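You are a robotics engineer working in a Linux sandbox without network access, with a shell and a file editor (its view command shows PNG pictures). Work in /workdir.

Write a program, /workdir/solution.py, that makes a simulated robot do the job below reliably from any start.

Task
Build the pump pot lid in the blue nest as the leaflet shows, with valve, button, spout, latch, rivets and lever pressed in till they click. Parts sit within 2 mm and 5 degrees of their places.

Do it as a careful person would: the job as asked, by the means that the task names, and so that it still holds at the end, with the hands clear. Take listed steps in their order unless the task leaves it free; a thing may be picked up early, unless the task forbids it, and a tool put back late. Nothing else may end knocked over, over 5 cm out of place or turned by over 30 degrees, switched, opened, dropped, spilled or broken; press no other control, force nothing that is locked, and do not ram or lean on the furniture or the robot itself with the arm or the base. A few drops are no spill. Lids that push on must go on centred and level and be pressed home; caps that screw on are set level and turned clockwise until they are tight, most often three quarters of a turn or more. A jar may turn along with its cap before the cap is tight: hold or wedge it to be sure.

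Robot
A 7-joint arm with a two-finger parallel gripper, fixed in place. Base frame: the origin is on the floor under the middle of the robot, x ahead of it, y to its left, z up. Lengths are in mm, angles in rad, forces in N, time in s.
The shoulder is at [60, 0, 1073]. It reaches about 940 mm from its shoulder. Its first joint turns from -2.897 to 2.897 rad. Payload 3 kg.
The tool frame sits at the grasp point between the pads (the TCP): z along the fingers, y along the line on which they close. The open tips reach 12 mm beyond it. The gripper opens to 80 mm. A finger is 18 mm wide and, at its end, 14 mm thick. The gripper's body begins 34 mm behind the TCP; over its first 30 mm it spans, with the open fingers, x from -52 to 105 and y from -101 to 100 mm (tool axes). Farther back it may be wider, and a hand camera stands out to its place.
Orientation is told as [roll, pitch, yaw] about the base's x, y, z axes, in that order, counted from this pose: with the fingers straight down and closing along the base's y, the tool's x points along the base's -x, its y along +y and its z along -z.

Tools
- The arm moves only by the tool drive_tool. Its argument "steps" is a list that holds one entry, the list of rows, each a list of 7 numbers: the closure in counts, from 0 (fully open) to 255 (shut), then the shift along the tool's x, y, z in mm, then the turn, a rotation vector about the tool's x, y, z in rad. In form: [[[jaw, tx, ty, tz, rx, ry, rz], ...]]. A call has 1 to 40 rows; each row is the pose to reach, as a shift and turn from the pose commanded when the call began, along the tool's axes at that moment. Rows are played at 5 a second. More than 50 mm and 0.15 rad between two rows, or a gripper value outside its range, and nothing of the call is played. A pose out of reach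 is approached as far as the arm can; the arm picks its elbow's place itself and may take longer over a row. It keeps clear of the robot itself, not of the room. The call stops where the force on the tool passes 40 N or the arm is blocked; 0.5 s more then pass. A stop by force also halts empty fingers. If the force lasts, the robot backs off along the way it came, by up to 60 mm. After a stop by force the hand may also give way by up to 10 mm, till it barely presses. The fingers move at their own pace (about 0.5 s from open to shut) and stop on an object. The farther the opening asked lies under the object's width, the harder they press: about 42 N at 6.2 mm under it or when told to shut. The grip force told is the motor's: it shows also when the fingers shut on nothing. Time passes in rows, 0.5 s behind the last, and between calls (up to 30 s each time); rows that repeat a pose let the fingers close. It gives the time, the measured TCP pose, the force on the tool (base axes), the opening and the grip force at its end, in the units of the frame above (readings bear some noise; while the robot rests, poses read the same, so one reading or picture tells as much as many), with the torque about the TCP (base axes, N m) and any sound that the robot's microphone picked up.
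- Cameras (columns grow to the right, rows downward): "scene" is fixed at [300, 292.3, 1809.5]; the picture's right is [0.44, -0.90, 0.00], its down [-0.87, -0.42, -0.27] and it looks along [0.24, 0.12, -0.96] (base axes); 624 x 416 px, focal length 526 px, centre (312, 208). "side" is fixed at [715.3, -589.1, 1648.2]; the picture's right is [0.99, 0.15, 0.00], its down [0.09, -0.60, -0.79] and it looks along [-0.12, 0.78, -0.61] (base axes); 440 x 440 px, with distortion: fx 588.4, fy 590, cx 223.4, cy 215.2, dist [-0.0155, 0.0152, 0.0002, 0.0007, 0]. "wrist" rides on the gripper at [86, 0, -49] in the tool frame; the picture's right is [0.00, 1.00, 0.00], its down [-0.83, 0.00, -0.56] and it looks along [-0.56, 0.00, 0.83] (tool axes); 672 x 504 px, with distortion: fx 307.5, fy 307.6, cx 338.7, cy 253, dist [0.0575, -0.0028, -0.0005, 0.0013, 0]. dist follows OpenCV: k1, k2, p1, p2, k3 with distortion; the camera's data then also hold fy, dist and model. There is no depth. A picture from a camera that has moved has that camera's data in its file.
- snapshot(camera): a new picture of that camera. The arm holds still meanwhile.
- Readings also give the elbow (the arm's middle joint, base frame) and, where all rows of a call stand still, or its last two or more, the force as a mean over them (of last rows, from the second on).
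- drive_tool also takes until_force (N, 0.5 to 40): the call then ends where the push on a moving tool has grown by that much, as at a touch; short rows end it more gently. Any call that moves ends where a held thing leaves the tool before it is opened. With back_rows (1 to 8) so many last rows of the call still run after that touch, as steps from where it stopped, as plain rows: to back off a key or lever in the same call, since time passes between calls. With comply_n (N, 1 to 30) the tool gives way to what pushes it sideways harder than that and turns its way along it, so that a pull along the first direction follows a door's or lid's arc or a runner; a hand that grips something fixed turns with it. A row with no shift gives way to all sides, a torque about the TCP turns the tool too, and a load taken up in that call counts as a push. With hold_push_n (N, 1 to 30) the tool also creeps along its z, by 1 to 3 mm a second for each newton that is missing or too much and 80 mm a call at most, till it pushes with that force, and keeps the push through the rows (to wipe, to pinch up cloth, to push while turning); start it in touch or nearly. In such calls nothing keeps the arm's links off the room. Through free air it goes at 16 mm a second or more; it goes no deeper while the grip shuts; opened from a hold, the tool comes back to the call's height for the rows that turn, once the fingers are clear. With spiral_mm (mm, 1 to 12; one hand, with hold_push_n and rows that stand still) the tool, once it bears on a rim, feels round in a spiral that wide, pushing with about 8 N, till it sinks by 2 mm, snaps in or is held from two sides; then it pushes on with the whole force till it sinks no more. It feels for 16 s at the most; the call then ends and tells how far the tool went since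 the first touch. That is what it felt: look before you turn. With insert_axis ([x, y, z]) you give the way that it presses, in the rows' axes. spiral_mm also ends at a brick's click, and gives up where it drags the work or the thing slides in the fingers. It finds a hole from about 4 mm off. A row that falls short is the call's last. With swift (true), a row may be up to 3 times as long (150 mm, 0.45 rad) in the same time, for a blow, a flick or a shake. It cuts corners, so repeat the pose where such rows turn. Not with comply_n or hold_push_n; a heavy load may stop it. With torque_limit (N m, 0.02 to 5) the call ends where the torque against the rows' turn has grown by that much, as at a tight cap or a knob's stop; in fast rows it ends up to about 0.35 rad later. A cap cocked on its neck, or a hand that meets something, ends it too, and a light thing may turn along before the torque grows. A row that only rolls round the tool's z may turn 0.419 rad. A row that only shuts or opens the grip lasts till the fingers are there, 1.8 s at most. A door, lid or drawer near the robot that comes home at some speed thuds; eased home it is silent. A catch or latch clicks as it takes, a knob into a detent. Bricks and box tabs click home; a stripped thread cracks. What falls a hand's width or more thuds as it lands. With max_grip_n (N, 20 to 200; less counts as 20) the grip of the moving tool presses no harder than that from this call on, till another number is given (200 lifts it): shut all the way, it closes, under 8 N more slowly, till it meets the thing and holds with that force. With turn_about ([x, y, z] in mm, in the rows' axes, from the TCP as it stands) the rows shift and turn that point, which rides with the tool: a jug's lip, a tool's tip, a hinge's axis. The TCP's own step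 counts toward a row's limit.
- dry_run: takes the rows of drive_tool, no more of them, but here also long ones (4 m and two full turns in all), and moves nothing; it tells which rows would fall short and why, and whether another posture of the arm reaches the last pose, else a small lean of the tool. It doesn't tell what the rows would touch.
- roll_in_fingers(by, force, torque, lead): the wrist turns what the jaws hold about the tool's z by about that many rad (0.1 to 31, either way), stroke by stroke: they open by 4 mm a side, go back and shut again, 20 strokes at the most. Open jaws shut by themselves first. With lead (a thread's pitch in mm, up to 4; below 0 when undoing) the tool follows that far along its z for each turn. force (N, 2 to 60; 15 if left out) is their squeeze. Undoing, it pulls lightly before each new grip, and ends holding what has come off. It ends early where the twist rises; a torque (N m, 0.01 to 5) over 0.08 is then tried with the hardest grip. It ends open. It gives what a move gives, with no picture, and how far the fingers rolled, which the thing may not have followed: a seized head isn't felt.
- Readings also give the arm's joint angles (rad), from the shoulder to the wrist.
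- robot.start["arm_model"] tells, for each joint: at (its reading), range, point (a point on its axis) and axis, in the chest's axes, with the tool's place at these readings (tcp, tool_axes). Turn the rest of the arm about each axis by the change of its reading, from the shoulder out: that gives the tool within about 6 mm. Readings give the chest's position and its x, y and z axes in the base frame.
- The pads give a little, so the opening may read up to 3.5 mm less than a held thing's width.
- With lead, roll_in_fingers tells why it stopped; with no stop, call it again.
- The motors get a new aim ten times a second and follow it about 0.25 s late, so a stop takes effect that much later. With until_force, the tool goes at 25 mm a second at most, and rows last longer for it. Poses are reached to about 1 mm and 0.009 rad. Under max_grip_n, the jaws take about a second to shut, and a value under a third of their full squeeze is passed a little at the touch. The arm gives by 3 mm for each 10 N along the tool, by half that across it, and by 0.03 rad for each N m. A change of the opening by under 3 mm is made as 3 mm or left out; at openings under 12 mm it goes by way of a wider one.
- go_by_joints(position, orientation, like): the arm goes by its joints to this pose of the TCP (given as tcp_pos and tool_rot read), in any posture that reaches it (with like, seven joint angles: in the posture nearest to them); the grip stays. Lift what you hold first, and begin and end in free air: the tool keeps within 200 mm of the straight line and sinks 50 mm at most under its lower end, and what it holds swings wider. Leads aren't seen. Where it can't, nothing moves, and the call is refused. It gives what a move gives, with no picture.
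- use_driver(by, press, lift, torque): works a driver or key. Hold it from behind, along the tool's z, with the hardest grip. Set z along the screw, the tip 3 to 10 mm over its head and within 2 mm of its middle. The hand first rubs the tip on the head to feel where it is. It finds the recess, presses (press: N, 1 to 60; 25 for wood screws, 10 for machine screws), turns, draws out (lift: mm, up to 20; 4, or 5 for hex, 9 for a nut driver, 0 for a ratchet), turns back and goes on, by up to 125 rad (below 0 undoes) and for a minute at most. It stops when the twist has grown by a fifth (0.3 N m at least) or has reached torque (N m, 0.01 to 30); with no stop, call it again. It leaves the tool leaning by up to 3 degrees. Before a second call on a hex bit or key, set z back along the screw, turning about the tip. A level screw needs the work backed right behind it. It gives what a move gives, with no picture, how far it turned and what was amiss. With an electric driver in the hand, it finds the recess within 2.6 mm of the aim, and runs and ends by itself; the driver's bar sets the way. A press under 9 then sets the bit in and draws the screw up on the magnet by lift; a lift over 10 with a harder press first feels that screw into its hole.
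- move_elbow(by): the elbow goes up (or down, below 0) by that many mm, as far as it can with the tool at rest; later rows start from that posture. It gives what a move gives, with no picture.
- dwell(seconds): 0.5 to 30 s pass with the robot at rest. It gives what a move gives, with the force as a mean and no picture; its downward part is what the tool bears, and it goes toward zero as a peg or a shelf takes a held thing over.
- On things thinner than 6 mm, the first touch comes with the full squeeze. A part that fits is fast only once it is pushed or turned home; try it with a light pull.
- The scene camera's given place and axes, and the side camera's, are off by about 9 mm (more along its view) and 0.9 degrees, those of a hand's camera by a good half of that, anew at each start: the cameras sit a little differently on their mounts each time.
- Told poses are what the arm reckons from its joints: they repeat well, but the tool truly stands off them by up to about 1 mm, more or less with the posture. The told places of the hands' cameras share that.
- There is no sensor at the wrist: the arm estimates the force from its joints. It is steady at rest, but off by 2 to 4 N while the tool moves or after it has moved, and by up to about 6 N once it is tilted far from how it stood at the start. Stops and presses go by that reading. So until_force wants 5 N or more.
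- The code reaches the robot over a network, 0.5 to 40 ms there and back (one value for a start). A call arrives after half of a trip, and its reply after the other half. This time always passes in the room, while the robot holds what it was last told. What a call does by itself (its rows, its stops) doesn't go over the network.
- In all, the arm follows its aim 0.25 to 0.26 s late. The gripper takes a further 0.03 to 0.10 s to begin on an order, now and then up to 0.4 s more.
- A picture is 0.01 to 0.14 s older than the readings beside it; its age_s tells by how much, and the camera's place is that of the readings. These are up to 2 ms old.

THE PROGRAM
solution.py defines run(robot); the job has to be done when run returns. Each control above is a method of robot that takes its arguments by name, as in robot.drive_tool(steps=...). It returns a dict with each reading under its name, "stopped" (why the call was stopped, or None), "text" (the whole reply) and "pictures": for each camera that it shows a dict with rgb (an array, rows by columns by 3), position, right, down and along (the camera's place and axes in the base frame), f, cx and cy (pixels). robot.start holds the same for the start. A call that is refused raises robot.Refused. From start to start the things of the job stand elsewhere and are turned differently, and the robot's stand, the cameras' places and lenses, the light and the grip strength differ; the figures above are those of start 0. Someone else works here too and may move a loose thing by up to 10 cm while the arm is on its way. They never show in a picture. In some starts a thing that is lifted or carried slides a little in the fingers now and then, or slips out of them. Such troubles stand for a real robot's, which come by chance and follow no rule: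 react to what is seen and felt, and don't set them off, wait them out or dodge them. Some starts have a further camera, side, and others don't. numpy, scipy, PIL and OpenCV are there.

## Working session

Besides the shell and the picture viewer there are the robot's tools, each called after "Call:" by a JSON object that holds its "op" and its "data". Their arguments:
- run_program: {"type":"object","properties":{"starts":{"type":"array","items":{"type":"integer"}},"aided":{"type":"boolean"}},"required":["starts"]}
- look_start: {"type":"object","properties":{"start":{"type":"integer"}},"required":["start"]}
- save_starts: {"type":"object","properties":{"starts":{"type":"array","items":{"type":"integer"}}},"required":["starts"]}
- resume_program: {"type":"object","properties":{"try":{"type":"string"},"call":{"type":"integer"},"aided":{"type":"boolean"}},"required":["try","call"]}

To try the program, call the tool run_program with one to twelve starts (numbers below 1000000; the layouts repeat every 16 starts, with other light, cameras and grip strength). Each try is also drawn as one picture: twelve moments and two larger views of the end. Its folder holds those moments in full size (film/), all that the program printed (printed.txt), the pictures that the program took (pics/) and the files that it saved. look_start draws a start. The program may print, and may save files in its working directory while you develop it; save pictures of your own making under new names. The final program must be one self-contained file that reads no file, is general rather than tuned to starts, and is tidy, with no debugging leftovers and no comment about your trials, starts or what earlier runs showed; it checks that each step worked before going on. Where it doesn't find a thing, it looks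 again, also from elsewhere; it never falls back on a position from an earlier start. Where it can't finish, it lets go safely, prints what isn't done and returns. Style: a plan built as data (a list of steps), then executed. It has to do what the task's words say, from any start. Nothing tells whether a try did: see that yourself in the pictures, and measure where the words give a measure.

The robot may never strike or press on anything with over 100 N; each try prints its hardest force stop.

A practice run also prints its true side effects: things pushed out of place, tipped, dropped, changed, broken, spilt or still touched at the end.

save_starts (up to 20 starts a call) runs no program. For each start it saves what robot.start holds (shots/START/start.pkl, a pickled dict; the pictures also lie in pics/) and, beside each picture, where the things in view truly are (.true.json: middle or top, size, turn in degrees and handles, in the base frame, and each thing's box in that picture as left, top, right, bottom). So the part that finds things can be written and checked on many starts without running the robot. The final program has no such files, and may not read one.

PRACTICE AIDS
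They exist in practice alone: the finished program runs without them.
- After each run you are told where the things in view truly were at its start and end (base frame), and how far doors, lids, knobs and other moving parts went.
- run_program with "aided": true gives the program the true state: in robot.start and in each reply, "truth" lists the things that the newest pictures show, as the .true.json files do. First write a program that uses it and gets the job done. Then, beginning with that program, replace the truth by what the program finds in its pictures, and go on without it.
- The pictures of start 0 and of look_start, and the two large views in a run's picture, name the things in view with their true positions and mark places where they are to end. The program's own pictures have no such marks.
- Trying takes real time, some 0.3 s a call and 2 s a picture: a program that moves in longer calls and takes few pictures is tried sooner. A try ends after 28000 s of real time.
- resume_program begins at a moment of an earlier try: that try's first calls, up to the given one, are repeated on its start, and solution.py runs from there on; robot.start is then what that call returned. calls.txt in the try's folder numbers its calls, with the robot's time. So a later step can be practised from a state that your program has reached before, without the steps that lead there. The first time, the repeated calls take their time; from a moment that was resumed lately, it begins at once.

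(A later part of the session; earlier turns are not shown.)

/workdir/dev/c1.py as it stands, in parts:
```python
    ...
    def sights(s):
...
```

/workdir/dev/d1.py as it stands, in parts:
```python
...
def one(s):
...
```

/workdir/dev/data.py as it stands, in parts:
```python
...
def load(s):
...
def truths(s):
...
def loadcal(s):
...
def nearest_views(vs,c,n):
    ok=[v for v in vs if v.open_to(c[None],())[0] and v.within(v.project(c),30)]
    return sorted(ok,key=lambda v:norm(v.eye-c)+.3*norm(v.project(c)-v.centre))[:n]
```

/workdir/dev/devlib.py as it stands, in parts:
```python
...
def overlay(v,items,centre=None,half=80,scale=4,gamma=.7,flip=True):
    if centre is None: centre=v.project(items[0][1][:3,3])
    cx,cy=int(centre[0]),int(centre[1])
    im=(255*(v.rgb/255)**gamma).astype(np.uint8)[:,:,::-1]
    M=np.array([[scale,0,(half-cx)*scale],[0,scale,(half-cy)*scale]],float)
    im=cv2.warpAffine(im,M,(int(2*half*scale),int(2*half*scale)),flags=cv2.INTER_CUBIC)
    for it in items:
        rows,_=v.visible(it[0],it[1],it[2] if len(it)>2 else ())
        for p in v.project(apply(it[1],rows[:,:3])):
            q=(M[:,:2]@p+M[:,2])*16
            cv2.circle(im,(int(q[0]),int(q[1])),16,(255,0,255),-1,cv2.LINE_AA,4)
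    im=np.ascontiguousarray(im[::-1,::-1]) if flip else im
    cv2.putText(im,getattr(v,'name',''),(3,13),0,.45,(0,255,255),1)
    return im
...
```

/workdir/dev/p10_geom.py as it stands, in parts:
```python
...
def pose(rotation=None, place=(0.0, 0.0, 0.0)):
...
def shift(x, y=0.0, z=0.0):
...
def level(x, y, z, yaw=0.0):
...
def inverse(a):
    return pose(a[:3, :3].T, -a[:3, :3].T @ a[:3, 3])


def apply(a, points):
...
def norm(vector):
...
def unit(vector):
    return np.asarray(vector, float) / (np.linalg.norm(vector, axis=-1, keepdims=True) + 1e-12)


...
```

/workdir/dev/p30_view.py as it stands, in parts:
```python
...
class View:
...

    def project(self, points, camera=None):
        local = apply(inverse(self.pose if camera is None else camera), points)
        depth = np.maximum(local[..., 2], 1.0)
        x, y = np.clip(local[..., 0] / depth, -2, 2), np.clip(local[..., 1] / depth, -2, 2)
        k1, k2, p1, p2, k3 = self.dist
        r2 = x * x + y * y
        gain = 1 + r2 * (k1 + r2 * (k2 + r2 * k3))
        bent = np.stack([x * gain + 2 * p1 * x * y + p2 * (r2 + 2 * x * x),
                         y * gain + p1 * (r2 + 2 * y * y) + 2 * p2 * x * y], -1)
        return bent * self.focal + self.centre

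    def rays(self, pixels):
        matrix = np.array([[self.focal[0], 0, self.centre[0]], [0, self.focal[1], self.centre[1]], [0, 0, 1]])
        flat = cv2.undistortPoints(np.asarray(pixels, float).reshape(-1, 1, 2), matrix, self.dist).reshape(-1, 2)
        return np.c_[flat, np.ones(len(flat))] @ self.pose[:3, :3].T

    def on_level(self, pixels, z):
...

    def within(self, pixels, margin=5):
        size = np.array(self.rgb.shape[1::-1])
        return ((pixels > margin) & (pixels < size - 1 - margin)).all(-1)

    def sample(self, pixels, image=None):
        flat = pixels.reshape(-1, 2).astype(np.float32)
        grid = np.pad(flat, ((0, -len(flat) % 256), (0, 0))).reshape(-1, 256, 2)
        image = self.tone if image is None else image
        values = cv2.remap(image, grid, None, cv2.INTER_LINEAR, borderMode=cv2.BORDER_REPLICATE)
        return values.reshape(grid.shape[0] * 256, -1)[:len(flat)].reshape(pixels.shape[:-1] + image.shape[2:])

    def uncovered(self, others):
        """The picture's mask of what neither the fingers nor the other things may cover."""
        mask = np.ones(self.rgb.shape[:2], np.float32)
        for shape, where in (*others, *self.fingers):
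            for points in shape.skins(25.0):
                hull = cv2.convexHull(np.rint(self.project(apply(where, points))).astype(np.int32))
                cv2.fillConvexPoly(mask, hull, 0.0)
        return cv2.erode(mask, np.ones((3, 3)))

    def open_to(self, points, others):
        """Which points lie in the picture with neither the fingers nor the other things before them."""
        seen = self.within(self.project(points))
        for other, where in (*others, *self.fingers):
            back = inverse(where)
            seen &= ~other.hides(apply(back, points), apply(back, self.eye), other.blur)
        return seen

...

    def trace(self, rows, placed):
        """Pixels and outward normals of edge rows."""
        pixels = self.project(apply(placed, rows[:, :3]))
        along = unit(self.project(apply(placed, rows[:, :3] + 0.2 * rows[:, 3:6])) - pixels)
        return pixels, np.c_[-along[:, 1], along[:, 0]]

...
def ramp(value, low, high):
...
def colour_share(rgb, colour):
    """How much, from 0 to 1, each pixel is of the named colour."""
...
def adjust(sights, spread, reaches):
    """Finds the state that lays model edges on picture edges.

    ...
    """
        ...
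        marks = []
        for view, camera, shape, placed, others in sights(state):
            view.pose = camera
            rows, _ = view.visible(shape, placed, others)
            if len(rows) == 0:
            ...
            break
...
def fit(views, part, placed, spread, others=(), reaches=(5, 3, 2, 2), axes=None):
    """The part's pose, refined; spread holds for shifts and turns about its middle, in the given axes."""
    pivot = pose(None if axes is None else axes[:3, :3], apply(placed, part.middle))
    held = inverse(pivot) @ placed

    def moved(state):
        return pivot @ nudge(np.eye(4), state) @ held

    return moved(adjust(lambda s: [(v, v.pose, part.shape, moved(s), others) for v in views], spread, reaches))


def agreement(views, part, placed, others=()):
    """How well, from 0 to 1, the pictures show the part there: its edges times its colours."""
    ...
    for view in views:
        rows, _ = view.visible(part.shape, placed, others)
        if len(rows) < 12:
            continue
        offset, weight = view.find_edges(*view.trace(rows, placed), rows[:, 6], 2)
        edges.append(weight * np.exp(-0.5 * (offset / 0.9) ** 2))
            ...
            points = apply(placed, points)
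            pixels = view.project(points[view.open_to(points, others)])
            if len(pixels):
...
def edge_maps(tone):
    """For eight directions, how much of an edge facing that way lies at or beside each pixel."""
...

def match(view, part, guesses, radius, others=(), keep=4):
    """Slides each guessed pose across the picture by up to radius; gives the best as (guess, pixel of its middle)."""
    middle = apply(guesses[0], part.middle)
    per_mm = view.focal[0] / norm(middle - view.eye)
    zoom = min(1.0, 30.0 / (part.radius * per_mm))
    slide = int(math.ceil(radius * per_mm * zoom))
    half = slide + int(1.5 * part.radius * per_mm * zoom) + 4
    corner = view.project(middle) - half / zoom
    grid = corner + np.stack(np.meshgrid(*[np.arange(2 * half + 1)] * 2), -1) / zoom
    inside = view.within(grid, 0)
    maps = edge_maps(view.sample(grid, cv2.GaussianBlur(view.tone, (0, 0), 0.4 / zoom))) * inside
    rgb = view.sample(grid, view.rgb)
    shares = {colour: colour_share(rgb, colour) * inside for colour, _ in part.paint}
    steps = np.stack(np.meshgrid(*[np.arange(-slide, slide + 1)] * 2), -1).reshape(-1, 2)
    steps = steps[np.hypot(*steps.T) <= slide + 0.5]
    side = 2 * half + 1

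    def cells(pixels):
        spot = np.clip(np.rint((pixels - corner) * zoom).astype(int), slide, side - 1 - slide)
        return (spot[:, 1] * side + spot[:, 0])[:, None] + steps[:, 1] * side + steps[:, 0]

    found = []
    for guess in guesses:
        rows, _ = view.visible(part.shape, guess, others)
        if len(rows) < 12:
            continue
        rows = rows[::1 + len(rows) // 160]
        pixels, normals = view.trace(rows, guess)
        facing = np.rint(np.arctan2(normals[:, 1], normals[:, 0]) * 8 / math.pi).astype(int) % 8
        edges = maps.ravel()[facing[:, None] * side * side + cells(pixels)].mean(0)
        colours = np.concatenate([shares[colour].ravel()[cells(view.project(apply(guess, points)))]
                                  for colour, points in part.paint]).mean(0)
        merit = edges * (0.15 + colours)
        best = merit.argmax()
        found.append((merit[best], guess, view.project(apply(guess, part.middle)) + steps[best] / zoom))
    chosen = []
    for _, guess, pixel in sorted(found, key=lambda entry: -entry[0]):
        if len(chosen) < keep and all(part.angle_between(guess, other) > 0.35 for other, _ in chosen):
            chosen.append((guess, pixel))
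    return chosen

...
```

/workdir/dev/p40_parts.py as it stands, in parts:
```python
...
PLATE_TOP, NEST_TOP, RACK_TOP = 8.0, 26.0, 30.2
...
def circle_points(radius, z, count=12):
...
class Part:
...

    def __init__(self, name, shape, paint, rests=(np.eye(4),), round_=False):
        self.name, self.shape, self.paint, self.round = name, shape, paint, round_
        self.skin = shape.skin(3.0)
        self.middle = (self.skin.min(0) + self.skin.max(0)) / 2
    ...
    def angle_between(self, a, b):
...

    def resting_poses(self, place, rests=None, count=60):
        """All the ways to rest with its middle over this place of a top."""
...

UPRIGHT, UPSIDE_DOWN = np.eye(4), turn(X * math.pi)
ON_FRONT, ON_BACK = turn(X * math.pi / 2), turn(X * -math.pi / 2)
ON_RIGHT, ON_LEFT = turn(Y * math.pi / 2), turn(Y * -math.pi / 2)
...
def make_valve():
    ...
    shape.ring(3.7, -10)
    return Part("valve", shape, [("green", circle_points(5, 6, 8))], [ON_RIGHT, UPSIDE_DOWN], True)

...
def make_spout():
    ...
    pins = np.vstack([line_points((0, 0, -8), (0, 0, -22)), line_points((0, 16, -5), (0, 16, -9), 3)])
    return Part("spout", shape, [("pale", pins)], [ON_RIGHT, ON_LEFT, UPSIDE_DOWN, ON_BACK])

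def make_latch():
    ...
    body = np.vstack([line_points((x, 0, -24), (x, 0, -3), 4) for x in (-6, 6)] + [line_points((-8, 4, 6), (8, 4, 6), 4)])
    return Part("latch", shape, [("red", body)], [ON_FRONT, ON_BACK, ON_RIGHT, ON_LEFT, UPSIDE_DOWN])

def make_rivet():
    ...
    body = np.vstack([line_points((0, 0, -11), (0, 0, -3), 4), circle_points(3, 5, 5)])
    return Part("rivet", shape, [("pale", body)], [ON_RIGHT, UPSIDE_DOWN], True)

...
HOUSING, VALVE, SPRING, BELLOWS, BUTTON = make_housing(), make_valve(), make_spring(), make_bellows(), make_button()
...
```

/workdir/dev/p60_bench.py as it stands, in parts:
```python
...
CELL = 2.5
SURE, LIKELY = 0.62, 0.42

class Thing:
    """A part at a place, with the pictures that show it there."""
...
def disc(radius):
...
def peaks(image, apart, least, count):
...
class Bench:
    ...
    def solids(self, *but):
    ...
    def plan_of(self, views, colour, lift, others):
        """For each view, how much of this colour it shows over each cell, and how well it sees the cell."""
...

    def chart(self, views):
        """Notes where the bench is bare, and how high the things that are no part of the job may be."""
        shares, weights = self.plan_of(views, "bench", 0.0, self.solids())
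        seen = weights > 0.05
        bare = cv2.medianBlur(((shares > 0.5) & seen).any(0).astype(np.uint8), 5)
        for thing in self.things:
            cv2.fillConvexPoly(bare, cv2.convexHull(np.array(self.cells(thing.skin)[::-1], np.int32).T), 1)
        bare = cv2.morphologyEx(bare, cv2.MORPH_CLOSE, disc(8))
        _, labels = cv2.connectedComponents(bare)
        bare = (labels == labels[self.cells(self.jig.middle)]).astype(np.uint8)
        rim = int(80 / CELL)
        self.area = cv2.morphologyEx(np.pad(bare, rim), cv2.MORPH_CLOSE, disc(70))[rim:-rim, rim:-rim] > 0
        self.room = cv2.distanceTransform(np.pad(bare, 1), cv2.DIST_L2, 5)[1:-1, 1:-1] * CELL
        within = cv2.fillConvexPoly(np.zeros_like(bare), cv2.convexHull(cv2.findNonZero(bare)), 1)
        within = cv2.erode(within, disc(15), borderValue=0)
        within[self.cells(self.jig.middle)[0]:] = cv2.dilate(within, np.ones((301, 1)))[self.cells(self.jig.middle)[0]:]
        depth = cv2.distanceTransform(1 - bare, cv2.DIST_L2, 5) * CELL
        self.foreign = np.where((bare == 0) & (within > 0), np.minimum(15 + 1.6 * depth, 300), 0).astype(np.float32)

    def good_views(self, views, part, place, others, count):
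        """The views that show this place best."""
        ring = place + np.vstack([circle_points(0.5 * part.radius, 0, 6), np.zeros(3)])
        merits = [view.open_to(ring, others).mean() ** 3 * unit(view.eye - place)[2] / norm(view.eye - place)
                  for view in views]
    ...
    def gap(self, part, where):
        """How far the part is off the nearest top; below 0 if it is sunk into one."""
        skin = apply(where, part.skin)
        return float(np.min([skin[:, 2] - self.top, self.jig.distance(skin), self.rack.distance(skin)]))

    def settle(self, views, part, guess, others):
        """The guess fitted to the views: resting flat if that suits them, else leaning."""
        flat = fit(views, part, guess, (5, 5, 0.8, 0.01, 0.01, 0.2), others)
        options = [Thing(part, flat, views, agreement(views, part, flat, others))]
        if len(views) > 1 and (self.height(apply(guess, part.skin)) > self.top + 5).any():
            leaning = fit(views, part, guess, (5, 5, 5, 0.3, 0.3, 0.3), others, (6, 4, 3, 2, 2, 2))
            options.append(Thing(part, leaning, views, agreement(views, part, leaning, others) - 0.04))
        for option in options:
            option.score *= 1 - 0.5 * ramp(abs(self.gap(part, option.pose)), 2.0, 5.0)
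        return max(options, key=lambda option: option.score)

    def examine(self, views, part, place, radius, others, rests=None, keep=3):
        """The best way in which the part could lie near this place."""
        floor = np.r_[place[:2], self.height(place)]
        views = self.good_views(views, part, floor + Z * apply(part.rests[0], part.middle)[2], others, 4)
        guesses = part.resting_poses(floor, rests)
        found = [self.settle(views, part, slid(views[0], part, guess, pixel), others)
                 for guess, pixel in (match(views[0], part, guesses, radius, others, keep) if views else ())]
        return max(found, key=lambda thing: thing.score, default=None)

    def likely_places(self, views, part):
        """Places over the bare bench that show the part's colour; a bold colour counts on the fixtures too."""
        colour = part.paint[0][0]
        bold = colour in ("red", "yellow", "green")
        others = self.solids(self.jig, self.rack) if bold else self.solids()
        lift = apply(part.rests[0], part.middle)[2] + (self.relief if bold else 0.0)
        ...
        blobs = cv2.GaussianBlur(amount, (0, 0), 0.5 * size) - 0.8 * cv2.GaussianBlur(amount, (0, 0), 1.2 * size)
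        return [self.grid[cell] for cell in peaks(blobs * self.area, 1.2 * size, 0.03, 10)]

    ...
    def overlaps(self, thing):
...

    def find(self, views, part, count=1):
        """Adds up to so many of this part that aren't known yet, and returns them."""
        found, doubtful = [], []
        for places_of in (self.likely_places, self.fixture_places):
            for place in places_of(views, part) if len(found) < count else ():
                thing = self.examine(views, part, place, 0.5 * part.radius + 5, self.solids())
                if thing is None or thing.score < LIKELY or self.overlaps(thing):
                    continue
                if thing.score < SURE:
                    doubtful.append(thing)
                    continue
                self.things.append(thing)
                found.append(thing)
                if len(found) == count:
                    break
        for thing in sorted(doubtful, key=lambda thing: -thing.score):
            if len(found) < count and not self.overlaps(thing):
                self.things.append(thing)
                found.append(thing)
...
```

```bash
cd /workdir/dev; cat > p20_shape.py <<'E'


# ---------------------------------------------------------------------------
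# Shapes: solids, and the edges that a camera sees of them
# ---------------------------------------------------------------------------

def slab_span(start, way, low, high):
    a, b = (low - start) / way, (high - start) / way
    return np.minimum(a, b), np.maximum(a, b)


def disc_span(x, y, way_x, way_y, radius):
    a = way_x * way_x + way_y * way_y
    b = x * way_x + y * way_y
    root = np.sqrt(np.maximum(b * b - a * (x * x + y * y - radius * radius), 0.0))
    return (-b - root) / a, (-b + root) / a


class Shape:
    """Upright tubes and boxes. Edges carry a sign: +1 where their inner side is the darker one.

    blur is the margin by which the solids are grown where they hide another thing.
    """

    def __init__(self, blur=-0.4, see_through=False):
        self.blur, self.see_through = blur, see_through
        self.tubes, self.boxes = np.zeros((0, 6)), np.zeros((0, 6))
        self.flanks, self.edges = np.zeros((0, 4)), np.zeros((0, 7))

    def _add(self, points, tangents, sign):
        self.edges = np.vstack([self.edges, np.c_[points, tangents, np.full(len(points), sign)]])
        return self

    def ring(self, radius, z, at=(0, 0), sign=0, count=None):
        angles = np.linspace(0, math.tau, count or int(np.clip(radius * 3, 16, 96)), endpoint=False)
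        c, s = np.cos(angles), np.sin(angles)
        return self._add(np.c_[at[0] + radius * c, at[1] + radius * s, z + 0 * c], np.c_[-s, c, 0 * c], sign)

    def line(self, a, b, sign=0, count=None):
        a, b = np.array(a, float), np.array(b, float)
        count = count or int(np.clip(norm(b - a) / 1.5, 4, 30))
        share = (np.arange(count) + 1.0)[:, None] / (count + 1)
        return self._add(a + share * (b - a), np.tile(unit(b - a), (count, 1)), sign)

    def outline(self, corners, z, sign=0, count=None):
        for a, b in zip(corners, corners[1:]):
            self.line((*a, z), (*b, z), sign, count)
        return self

    def frame(self, x0, x1, y0, y1, z, sign=0, count=None):
        return self.outline([(x0, y0), (x1, y0), (x1, y1), (x0, y1), (x0, y0)], z, sign, count)

    def flank(self, radius, z0, z1, at=(0, 0), count=None):
        heights = np.linspace(z0, z1, (count or int(np.clip((z1 - z0) / 1.2, 3, 16))) + 2)[1:-1]
        self.flanks = np.vstack([self.flanks, [(at[0], at[1], z, radius) for z in heights]])
        return self

    def tube(self, radius, z0, z1, at=(0, 0), bore=0.0):
        self.tubes = np.vstack([self.tubes, (at[0], at[1], radius, bore, z0, z1)])
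        return self

    def box(self, x0, x1, y0, y1, z0, z1):
        self.boxes = np.vstack([self.boxes, (x0, x1, y0, y1, z0, z1)])
        return self

    def block(self, x0, x1, y0, y1, z0, z1, count=None):
        """A box with all of its edges."""
        self.frame(x0, x1, y0, y1, z0, count=count).frame(x0, x1, y0, y1, z1, count=count)
        for x, y in ((x0, y0), (x1, y0), (x1, y1), (x0, y1)):
            self.line((x, y, z0), (x, y, z1), count=count)
        return self.box(x0, x1, y0, y1, z0, z1)

    @functools.cached_property
    def hulls(self):
        return list(self.skins(25.0))

    @functools.cached_property
    def bounds(self):
        points = np.vstack(self.hulls)
        return points.min(0), points.max(0)

    def contour(self, eye):
        """Rows of point, tangent and sign for all edges and for the flanks as seen from the eye."""
        x, y, z, radius = self.flanks.T
        middle = np.arctan2(eye[1] - y, eye[0] - x)
        spread = np.arccos(np.minimum(radius / (np.hypot(eye[0] - x, eye[1] - y) + 1e-9), 1))
        rows = np.zeros((2, len(x), 7))
        for side, angle in zip(rows, (middle - spread, middle + spread)):
            side[:, 0], side[:, 1] = x + radius * np.cos(angle), y + radius * np.sin(angle)
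            side[:, 2], side[:, 5] = z, 1.0
        return np.concatenate([self.edges, *rows])

    def may_hide(self, centre, radius, eye):
        """Whether the solids come near the way from the eye to a ball."""
        low, high = self.bounds
        near, far = slab_span(centre, eye - centre + 1e-9, low - radius - 1, high + radius + 1)
        return not self.see_through and max(near.max(), 0) < min(far.min(), 1)

    def hides(self, points, eye, grow=-0.15):
        """Which points have some of the solids, grown by a margin, between them and the eye."""
        hidden = np.zeros(len(points), bool)
        if self.see_through:
            return hidden
        starts, ways = points.T, unit(eye - points).T + 1e-9
        if len(self.boxes):
            near, far = 0.0, np.inf
            for start, way, (low, high) in zip(starts, ways, self.boxes.T.reshape(3, 2, -1, 1)):
                enter, leave = slab_span(start, way, low - grow, high + grow)
                near, far = np.maximum(near, enter), np.minimum(far, leave)
            hidden |= (far - near > 0.05).any(0)
        if len(self.tubes):
            x, y, radius, bore, z0, z1 = self.tubes.T[..., None]
            near, far = slab_span(starts[2], ways[2], z0 - grow, z1 + grow)
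            enter, leave = disc_span(starts[0] - x, starts[1] - y, ways[0], ways[1], radius + grow)
            near, far = np.maximum(np.maximum(near, enter), 0), np.minimum(far, leave)
            enter, leave = disc_span(starts[0] - x, starts[1] - y, ways[0], ways[1], (bore - grow) * (bore > 0))
            hollow = np.maximum(np.minimum(far, leave) - np.maximum(near, enter), 0)
            hidden |= (far - near - hollow > 0.05).any(0)
        return hidden

    def distance(self, points):
        """How far each point is from the solids; below 0 inside."""
        x0, x1, y0, y1, z0, z1 = self.boxes.T[..., None]
        x, y, radius, bore, bottom, top = self.tubes.T[..., None]
        px, py, pz = points.T
        r = np.hypot(px - x, py - y)
        gaps = np.concatenate([[np.maximum(x0 - px, px - x1), np.maximum(y0 - py, py - y1), np.maximum(z0 - pz, pz - z1)],
                               [r - radius, np.where(bore > 0, bore - r, -np.inf), np.maximum(bottom - pz, pz - top)]], 1)
        return (np.sqrt((np.maximum(gaps, 0) ** 2).sum(0)) + np.minimum(gaps.max(0), 0)).min(0)

    def height(self, points):
        """The top of the solids over each point; 0 beside them."""
        px, py, top = points[..., 0], points[..., 1], np.zeros(points.shape[:-1])
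        for x0, x1, y0, y1, _, z1 in self.boxes:
            top = np.maximum(top, z1 * ((px > x0) & (px < x1) & (py > y0) & (py < y1)))
        for x, y, radius, bore, _, z1 in self.tubes:
            r = np.hypot(px - x, py - y)
            top = np.maximum(top, z1 * ((r >= bore) & (r < radius)))
        return top

    def skins(self, pitch):
        """For each solid, points on its surface about pitch apart."""
        def spaced(low, high):
            return np.linspace(low, high, int(math.ceil((high - low) / pitch)) + 1)

        for low, high in zip(self.boxes[:, ::2], self.boxes[:, 1::2]):
            grid = np.stack(np.meshgrid(*map(spaced, low, high)), -1).reshape(-1, 3)
            yield grid[(np.isclose(grid, low) | np.isclose(grid, high)).any(1)]
        for x, y, radius, _, z0, z1 in self.tubes:
            angles = np.linspace(0, math.tau, 4 * max(4, int(math.ceil(radius * 1.6 / pitch))), endpoint=False)
            yield np.vstack([np.c_[x + radius * np.cos(angles), y + radius * np.sin(angles), z + 0 * angles]
                             for z in spaced(z0, z1)])

    def skin(self, pitch):
        return np.vstack(list(self.skins(pitch)))
E
sed -i '1s/^import math/import functools\nimport math/' p10_geom.py
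python - <<'E'
s=open('p10_geom.py').read()
s=s.replace('''    return pose(a[:3, :3].T, -a[:3, :3].T @ a[:3, 3])''','''    return np.linalg.inv(a)''')
s=s.replace('''    return np.asarray(vector, float) / (np.linalg.norm(vector, axis=-1, keepdims=True) + 1e-12)''','''    vector = np.asarray(vector, float)
    return vector / (np.sqrt(np.einsum("...i,...i", vector, vector))[..., None] + 1e-12)''')
open('p10_geom.py','w').write(s)
s=open('p30_view.py').read()
a=s.index('    def project(self'); b=s.index('    def rays(self')
s=s[:a]+'''    def project(self, points, camera=None):
        camera = self.pose if camera is None else camera
        local = (points - camera[:3, 3]) @ camera[:3, :3]
        depth = np.maximum(local[..., 2], 0.5 * np.hypot(local[..., 0], local[..., 1]) + 1e-6)
        x, y = local[..., 0] / depth, local[..., 1] / depth
        k1, k2, p1, p2, k3 = self.dist
        r2 = x * x + y * y
        gain = 1 + r2 * (k1 + r2 * (k2 + r2 * k3)) + 2 * (p1 * y + p2 * x)
        pixels = np.empty(np.shape(x) + (2,))
        pixels[..., 0] = (x * gain + p2 * r2) * self.focal[0] + self.centre[0]
        pixels[..., 1] = (y * gain + p1 * r2) * self.focal[1] + self.centre[1]
        return pixels

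'''+s[b:]
a=s.index('    def within(self'); b=s.index('    def sample(self')
s=s[:a]+'''    def within(self, pixels, margin=5):
        x, y, (rows, columns) = pixels[..., 0], pixels[..., 1], self.rgb.shape[:2]
        return (x > margin) & (y > margin) & (x < columns - 1 - margin) & (y < rows - 1 - margin)

'''+s[b:]
s=s.replace("        grid = np.pad(flat, ((0, -len(flat) % 256), (0, 0))).reshape(-1, 256, 2)\n","        grid = np.concatenate([flat, np.zeros((256 - len(flat) % 256, 2), np.float32)]).reshape(-1, 256, 2)\n")
s=s.replace("for points in shape.skins(25.0):","for points in shape.hulls:")
a=s.index('    def open_to(self'); b=s.index('    def trace(self')
s=s[:a]+'''    def in_the_way(self, others, centre, radius):
        """Those of the other things and the fingers that may hide something of a ball."""
        return [(shape, where) for shape, where in (*others, *self.fingers)
                if shape.may_hide((centre - where[:3, 3]) @ where[:3, :3], radius, (self.eye - where[:3, 3]) @ where[:3, :3])]

    def open_to(self, points, screens):
        """Which points lie in the picture with none of the screens before them."""
        seen = self.within(self.project(points))
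        for shape, where in screens:
            back = inverse(where)
            seen &= ~shape.hides(apply(back, points), apply(back, self.eye), shape.blur)
        return seen

    def visible(self, shape, placed, screens=()):
        """The shape's edge rows that this picture shows."""
        eye = apply(inverse(placed), self.eye)
        rows = shape.contour(eye)
        rows = rows[~shape.hides(rows[:, :3], eye)]
        return rows[self.open_to(apply(placed, rows[:, :3]), screens)]

'''+s[b:]
s=s.replace('''        for view, camera, shape, placed, others in sights(state):
            view.pose = camera
            rows, _ = view.visible(shape, placed, others)''','''        for view, camera, shape, placed, screens in sights(state):
            view.pose = camera
            rows = view.visible(shape, placed, screens)''')
s=s.replace('''    held = inverse(pivot) @ placed

''','''    held = inverse(pivot) @ placed
    screens = [view.in_the_way(others, pivot[:3, 3], part.radius + 5) for view in views]

''')
s=s.replace('''    return moved(adjust(lambda s: [(v, v.pose, part.shape, moved(s), others) for v in views], spread, reaches))''','''    def sights(state):
        where = moved(state)
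        return [(view, view.pose, part.shape, where, hiding) for view, hiding in zip(views, screens)]

    return moved(adjust(sights, spread, reaches))''')
s=s.replace('''        rows, _ = view.visible(part.shape, placed, others)
        if len(rows) < 12:
            continue
        offset''','''        screens = view.in_the_way(others, apply(placed, part.middle), part.radius)
        rows = view.visible(part.shape, placed, screens)
        if len(rows) < 12:
            continue
        offset''').replace("points[view.open_to(points, others)]","points[view.open_to(points, screens)]")
a=s.index('def match(')
s=s[:a]+'''def match(view, part, guesses, radius, others=(), keep=4):
    """Slides each guessed pose across the picture by up to radius; gives the best as (merit, pose)."""
    middle = apply(guesses[0], part.middle)
    screens = view.in_the_way(others, middle, part.radius)
    per_mm = view.focal[0] / norm(middle - view.eye)
    zoom = min(1.0, max(22.0, 0.45 * part.radius) / (part.radius * per_mm))
    slide = int(math.ceil(radius * per_mm * zoom))
    half = slide + int(1.6 * part.radius * per_mm * zoom) + 4
    side = 2 * half + 1
    corner = view.project(middle) - half / zoom
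    grid = corner + np.stack(np.meshgrid(*[np.arange(side)] * 2), -1) / zoom
    inside = view.within(grid, 0)
    maps = (edge_maps(view.sample(grid, cv2.GaussianBlur(view.tone, (0, 0), 0.4 / zoom))) * inside).ravel()
    rgb = view.sample(grid, view.rgb)
    shares = {colour: (colour_share(rgb, colour) * inside).ravel() for colour, _ in part.paint}
    steps = np.stack(np.meshgrid(*[np.arange(-slide, slide + 1)] * 2), -1).reshape(-1, 2)
    steps = steps[np.hypot(*steps.T) <= slide + 0.5]
    strides = steps[:, 1] * side + steps[:, 0]

    def cells(pixels):
        spot = np.clip(np.rint((pixels - corner) * zoom).astype(int), slide, side - 1 - slide)
        return (spot[:, 1] * side + spot[:, 0])[:, None]

    found = []
    for guess in guesses:
        colours = np.concatenate([shares[colour][cells(view.project(apply(guess, points))) + strides]
                                  for colour, points in part.paint]).mean(0)
        worth = np.flatnonzero(colours > max(0.25, colours.max() - 0.45))
        rows = view.visible(part.shape, guess, screens) if len(worth) else ()
        if len(rows) < 12:
            continue
        pixels, normals = view.trace(rows[::1 + len(rows) // 130], guess)
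        facing = np.rint(np.arctan2(normals[:, 1], normals[:, 0]) * 8 / math.pi).astype(int) % 8
        merit = maps[facing[:, None] * side * side + cells(pixels) + strides[worth]].mean(0) * colours[worth]
        found.append((merit.max(), guess, steps[worth[merit.argmax()]] / zoom))
    chosen = []
    for merit, guess, step in sorted(found, key=lambda entry: -entry[0]):
        if len(chosen) < keep and all(part.angle_between(guess, other) > 0.35 for _, other in chosen):
            middle = apply(guess, part.middle)
            chosen.append((merit, shift(view.on_level(view.project(middle) + step, middle[2])[0] - middle) @ guess))
    return chosen
'''
open('p30_view.py','w').write(s)
s=open('devlib.py').read()
s=s.replace("rows,_=v.visible(it[0],it[1],it[2] if len(it)>2 else ())","rows=v.visible(it[0],it[1],list(it[2] if len(it)>2 else ())+v.fingers)")
open('devlib.py','w').write(s)
s=open('data.py').read()
s=s.replace("v.open_to(c[None],())","v.open_to(c[None],v.fingers)")
open('data.py','w').write(s)

s=open('p60_bench.py').read()
s=s.replace("view.open_to(ring, others).mean()","view.open_to(ring, view.in_the_way(others, place, part.radius)).mean()")
a=s.index('    def chart(self'); b=s.index('    def good_views')
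s=s[:a]+'''    def chart(self, views):
        """Notes where the bench is bare, and how high the things that are no part of the job may be."""
        shares, weights = self.plan_of(views, "bench", 0.0, self.solids())
        bare = cv2.medianBlur(((shares > 0.5) & (weights > 0.05)).any(0).astype(np.uint8), 5)
        unseen = (weights < 0.05).all(0)
        for thing in self.things:
            spot = cv2.fillConvexPoly(0 * bare, cv2.convexHull(np.array(self.cells(thing.skin)[::-1], np.int32).T), 1)
            bare |= cv2.dilate(spot, disc(8)) | cv2.dilate(spot, disc(90)) & unseen
        _, labels = cv2.connectedComponents(cv2.morphologyEx(bare, cv2.MORPH_OPEN, disc(5)))
        row, column = self.cells(self.jig.middle)
        bare = cv2.morphologyEx((labels == labels[row, column]).astype(np.uint8), cv2.MORPH_CLOSE, disc(5))
        depth = cv2.distanceTransform(1 - bare, cv2.DIST_L2, 5) * CELL
        beyond = np.pad((depth > 85)[1:-1, 1:-1], 1, constant_values=True).astype(np.uint8)
        for _ in range(int(125 / CELL)):
            beyond = cv2.dilate(beyond, np.ones((3, 3))) & (1 - bare)
        self.area = cv2.dilate(beyond, disc(3)) == 0
        self.room = cv2.distanceTransform(np.pad(bare, 1), cv2.DIST_L2, 5)[1:-1, 1:-1] * CELL
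        over_bench = cv2.dilate(cv2.erode(bare, disc(25)), np.ones((2 * len(bare) - 1, 1)), anchor=(0, 2 * len(bare) - 2))
        self.foreign = np.where((bare == 0) & (over_bench > 0), np.minimum(15 + 1.6 * depth, 300), 0).astype(np.float32)

'''+s[b:]
a=s.index('    def settle(self'); b=s.index('    def likely_places')
s=s[:a]+'''    def settle(self, views, part, guess, others):
        """The guess fitted to the views: resting flat if that suits them, else leaning."""
        def judged(where, factor):
            score = agreement(views, part, where, others) * factor
            return Thing(part, where, views, score * (1 - 0.5 * ramp(abs(self.gap(part, where)), 2.0, 5.0)))

        flat = judged(fit(views, part, guess, (5, 5, 0.8, 0.01, 0.01, 0.2), others, (4, 3, 2)), 1.0)
        on_fixture = (self.height(apply(guess, part.skin)) > self.top + 5).any()
        if len(views) < 2 or not on_fixture or flat.score < 0.25:
            return flat
        leaning = judged(fit(views, part, guess, (5, 5, 5, 0.3, 0.3, 0.3), others, (6, 4, 3, 2, 2)), 0.94)
        return max(flat, leaning, key=lambda thing: thing.score)

    def examine(self, views, part, place, radius, others):
        """The best way in which the part could lie or stand near this place."""
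        floor = np.r_[place[:2], self.height(place)]
        views = self.good_views(views, part, floor + Z * apply(part.rests[0], part.middle)[2], others, 3)
        in_rack = part.pegged and floor[2] > self.top + RACK_TOP - 1 and self.rack.distance(floor[None])[0] < 1
        guesses = part.resting_poses(floor, in_rack)
        matches = match(views[0], part, guesses, radius, others, 3) if views else []
        found = [self.settle(views, part, guess, others) for merit, guess in matches
                 if merit > max(0.1, 0.7 * matches[0][0])]
        return max(found, key=lambda thing: thing.score, default=None)

'''+s[b:]
s=s.replace('''        skin = apply(where, part.skin)
        return float(''','''        skin = apply(where, part.skin)
        if part.pegged and where[2, 2] > 0.95:
            skin = skin[part.skin[:, 2] >= 0]
        return float(''')
s=s.replace("peaks(blobs * self.area, 1.2 * size, 0.03, 10)","peaks(blobs * self.area, 1.2 * size, 0.02, 12)")
a=s.index('    def find(self')
s=s[:a]+'''    def find(self, views, part, count=1):
        """Adds up to so many of this part that aren't known yet, and returns them."""
        found, doubtful = [], []
        for places_of in (self.likely_places, self.fixture_places)[:2 if part.paint[0][0] not in BOLD else 1]:
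            for place in places_of(views, part) if len(found) < count else ():
                thing = self.examine(views, part, place, 0.5 * part.radius + 5, self.solids())
                if thing is None or thing.score < LIKELY or self.overlaps(thing):
                    continue
                (found if thing.score > SURE else doubtful).append(thing)
                self.things += [thing] * (thing.score > SURE)
                if len(found) == count:
                    break
        for thing in sorted(doubtful, key=lambda thing: -thing.score):
            if len(found) < count and not self.overlaps(thing):
                self.things.append(thing)
                found.append(thing)
        return found
'''
s=s.replace('bold = colour in ("red", "yellow", "green")','bold = colour in BOLD').replace("SURE, LIKELY = 0.62, 0.42",'SURE, LIKELY = 0.68, 0.4\nBOLD = ("red", "yellow", "green")')
open('p60_bench.py','w').write(s)
s=open('p40_parts.py').read()
s=s.replace('''round_=False):
        self.name, self.shape, self.paint, self.round = name, shape, paint, round_
''','''round_=False, pegged=False):
        self.name, self.shape, self.paint, self.round, self.pegged = name, shape, paint, round_, pegged
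''')
a=s.index('    def resting_poses'); b=s.index('UPRIGHT, UPSIDE')
s=s[:a]+'''    def resting_poses(self, place, in_hole=False):
        """All the ways to rest with its middle over this place of a top, or to stand in a hole there."""
        rests = self.rests + [shift(-self.middle[0], -self.middle[1])] * int(in_hole)
        count = 36 if self.radius < 40 else 60
        return [level(*place, yaw) @ rest for rest in rests
                for yaw in ([0.0] if self.round and abs(rest[2, 2]) > 0.9 else np.arange(count) * math.tau / count)]


'''+s[b:]
s=s.replace('''circle_points(5, 6, 8))], [ON_RIGHT, UPSIDE_DOWN], True)''','''circle_points(5, 6, 8))], [ON_RIGHT, UPSIDE_DOWN], True, True)''')
s=s.replace('''[("pale", body)], [ON_RIGHT, UPSIDE_DOWN], True)''','''[("pale", body)], [ON_RIGHT, UPSIDE_DOWN], True, True)''')
s=s.replace("UPSIDE_DOWN, ON_BACK])","UPSIDE_DOWN, ON_BACK], pegged=True)").replace("ON_LEFT, UPSIDE_DOWN])","ON_LEFT, UPSIDE_DOWN], pegged=True)")
open('p40_parts.py','w').write(s)
E
export OMP_NUM_THREADS=1; time python d1.py 0 2 8 13
```

```text
multiprocessing.pool.RemoteTraceback: 
"""
Traceback (most recent call last):
  File "/workdir/dev/d1.py", line 7, in one
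    f=b.find(views,part,n)
  File "/workdir/dev/p60_bench.py", line 180, in find
    self.things += [thing] * (thing.score > SURE)
                   ~~~~~~~~^~~~~~~~~~~~~~~~~~~~~~
TypeError: can't multiply sequence by non-int of type 'numpy.bool'
"""

The above exception was the direct cause of the following exception:

Traceback (most recent call last):
  File "/workdir/dev/d1.py", line 19, in <module>
    R=Pool(2).map(one,S)
TypeError: can't multiply sequence by non-int of type 'numpy.bool'

real	0m5.854s
user	0m8.185s
sys	0m1.921s
```

```bash
cd /workdir/dev; python - <<'E'
s=open('p60_bench.py').read()
s=s.replace('''                (found if thing.score > SURE else doubtful).append(thing)
                self.things += [thing] * (thing.score > SURE)
''','''                if thing.score < SURE:
                    doubtful.append(thing)
                    continue
                self.things.append(thing)
                found.append(thing)
''')
open('p60_bench.py','w').write(s)
E
export OMP_NUM_THREADS=1; time python d1.py
```

```text
0 cov 0.83 | hou 0.75 | bel 0.81 | but 0.78 | lat 0.75 E3 | lev 0.82 | val 0.69 | spr 0.50 | spo 0.79 | riv 0.87 | riv 0.88 | riv 0.86 16s
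1 cov 0.66 | hou 0.62 | bel 0.74 | but 0.72 | lat 0.74 | lev 0.78 | val 0.71 | spr 0.60 | spo 0.83 | riv 0.80 | riv 0.79 | riv 0.76 24s
2 cov 0.86 | hou 0.78 | bel 0.80 | but 0.80 | lat 0.58 E485 | lev 0.86 | val 0.73 | MISSING spring | spo 0.81 | riv 0.88 | riv 0.81 | riv 0.87 26s
3 cov 0.88 | hou 0.74 | bel 0.84 | but 0.75 | lat 0.78 | lev 0.78 | val 0.71 | spr 0.58 | spo 0.89 | riv 0.86 | riv 0.86 | riv 0.87 17s
4 cov 0.85 | hou 0.76 | bel 0.87 | but 0.65 | lat 0.73 | lev 0.80 | val 0.78 | spr 0.53 | spo 0.77 | riv 0.87 | riv 0.82 | riv 0.74 29s
5 cov 0.72 | hou 0.64 | bel 0.68 | but 0.72 | lat 0.82 | lev 0.80 | val 0.74 | spr 0.55 | spo 0.87 | riv 0.87 | riv 0.86 | riv 0.82 28s
6 cov 0.88 | hou 0.72 | bel 0.74 | but 0.65 | lat 0.73 | lev 0.80 | val 0.68 | MISSING spring | spo 0.74 | riv 0.85 | riv 0.84 | riv 0.77 25s
7 cov 0.85 | hou 0.82 | bel 0.81 | but 0.79 | lat 0.80 | lev 0.79 | val 0.75 | spr 0.48 | spo 0.89 | riv 0.89 | riv 0.76 | riv 0.71 18s
8 cov 0.69 | hou 0.60 | bel 0.70 | but 0.53 | lat 0.69 | lev 0.77 | val 0.69 | spr 0.43 | spo 0.76 | riv 0.80 | riv 0.79 | riv 0.63 33s
9 cov 0.88 | hou 0.81 | bel 0.82 | but 0.82 | lat 0.82 | lev 0.80 | val 0.77 | spr 0.49 | spo 0.88 | riv 0.85 | riv 0.88 | riv 0.88 18s
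10 cov 0.80 | hou 0.66 | bel 0.81 | but 0.80 | lat 0.76 | lev 0.82 | val 0.77 | spr 0.56 | spo 0.88 | riv 0.88 | riv 0.83 | riv 0.79 19s
11 cov 0.86 | hou 0.69 | bel 0.85 | but 0.72 | lat 0.72 | lev 0.79 | val 0.71 | spr 0.57 | spo 0.82 | riv 0.84 | riv 0.85 | riv 0.85 16s
12 cov 0.58 | hou 0.78 | bel 0.86 | but 0.71 | lat 0.81 | lev 0.82 | val 0.77 | spr 0.53 | spo 0.71 | riv 0.85 | riv 0.84 | riv 0.83 21s
13 cov 0.71 | hou 0.69 | bel 0.85 | but 0.66 | lat 0.74 | lev 0.82 | val 0.76 | spr 0.52 | spo 0.47 E471 | riv 0.83 | riv 0.80 | riv 0.84 38s
14 cov 0.80 | hou 0.75 | bel 0.77 | but 0.66 | lat 0.73 | lev 0.81 | val 0.77 | spr 0.47 | spo 0.85 | riv 0.87 | riv 0.86 | riv 0.64 30s
15 cov 0.87 | hou 0.80 | bel 0.88 | but 0.73 | lat 0.81 | lev 0.82 | val 0.68 | spr 0.55 | spo 0.87 | riv 0.85 | riv 0.83 | riv 0.78 18s
real	3m13.281s
user	6m8.987s
sys	0m7.118s
```

View /tmp/a.png

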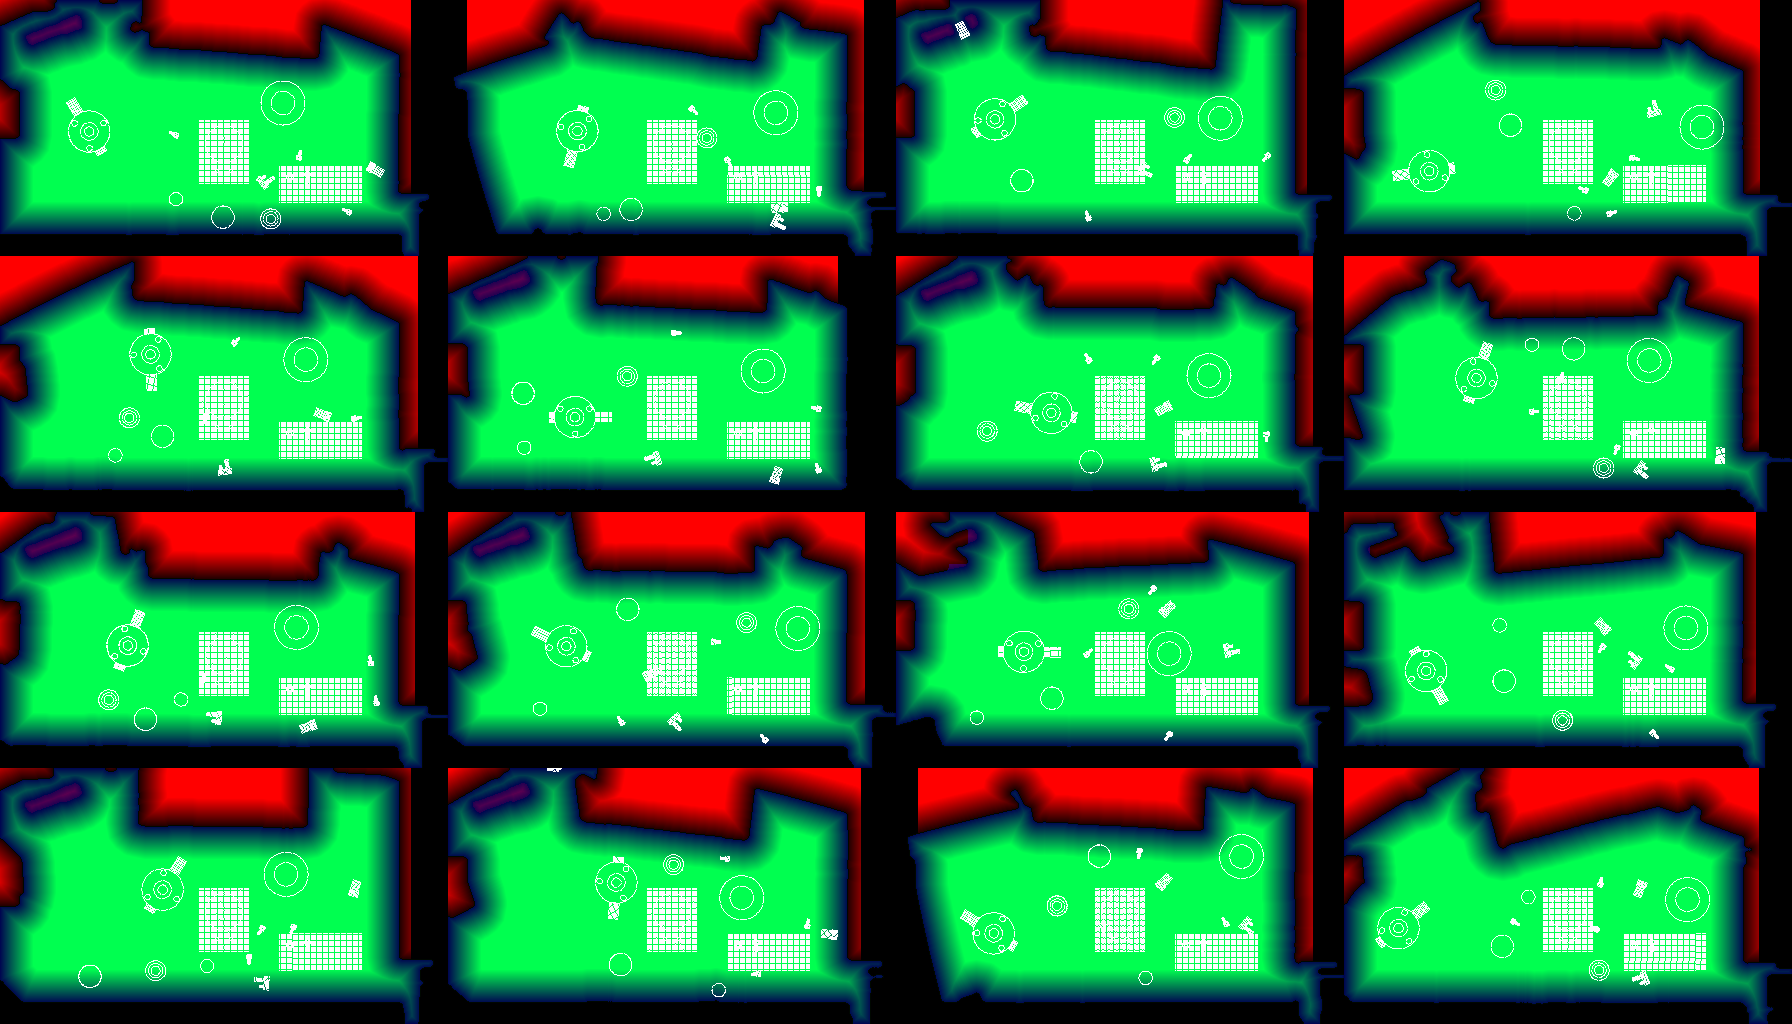

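```bash
cd /workdir/dev; cat > /tmp/x.py <<'E'
import sys; sys.path.insert(0,'/workdir/dev')
from data import *
from scipy.optimize import minimize
ims=[]
for s in (0,7,9):
    vs,jig,rack=loadcal(s); c,t=[(c,t) for p,c,t in truths(s) if p is SPRING][0]
    T=dict(pickle.load(open(f'/workdir/dev/found{s}.pkl','rb')))['spring']
    near=nearest_views(vs,c,5)
    G=[cv2.GaussianBlur(v.rgb.min(2),(0,0),.8) for v in near]
    def pts(p,h):
        u=np.linspace(0,1,400); a=p[3]+h*u*p[4]*math.tau
        return np.c_[p[0]+p[2]*np.cos(a),p[1]+p[2]*np.sin(a),p[5]+u*(p[6]-p[5])]
    def cost(p,h): return -np.mean([v.sample(v.project(pts(p,h)),g).mean() for v,g in zip(near,G)])
    best=sorted((cost(np.r_[T[:2,3],15.8,a,n,jig[2,3]+z0,jig[2,3]+z1],h),a,n,h,z0,z1) for a in np.arange(0,6.28,.4) for n in np.arange(3,6.1,.25) for h in(1,-1) for z0,z1 in((1,31),(2,30)))[0]
    _,a,n,h,z0,z1=best; p0=np.r_[T[:2,3],15.8,a,n,jig[2,3]+z0,jig[2,3]+z1]
    r=minimize(lambda d:cost(p0+d,h),np.zeros(7),method='Powell'); p=p0+r.x
    print(s,t['yaw'],h,np.round(p-[0,0,0,0,0,jig[2,3],jig[2,3]],2),round(r.fun),np.degrees(p[3]))
    for v in near[:4]:
        sh=Shape(see_through=True).tube(1,0,1); P=pts(p,h); sh._add(P[::3],P[::3]*0,0)
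        hh=int(34*307/norm(v.eye-c)); ims.append(cv2.resize(overlay(v,[(sh,np.eye(4))],v.project(c),hh,200/hh),(400,400)))
grid(ims,4)
E
python /tmp/x.py
```

```text
0 1.0 1 [358.76 441.42  15.21   1.33   3.5    4.32  31.55] -160 76.0631611371069
7 -32.0 1 [398.38 651.64  15.19   5.51   3.51   2.69  29.94] -111 315.58005097224185
9 -62.0 1 [ 72.68 667.01  15.07   1.9    2.91   6.72  30.38] -122 108.82624369514873
```

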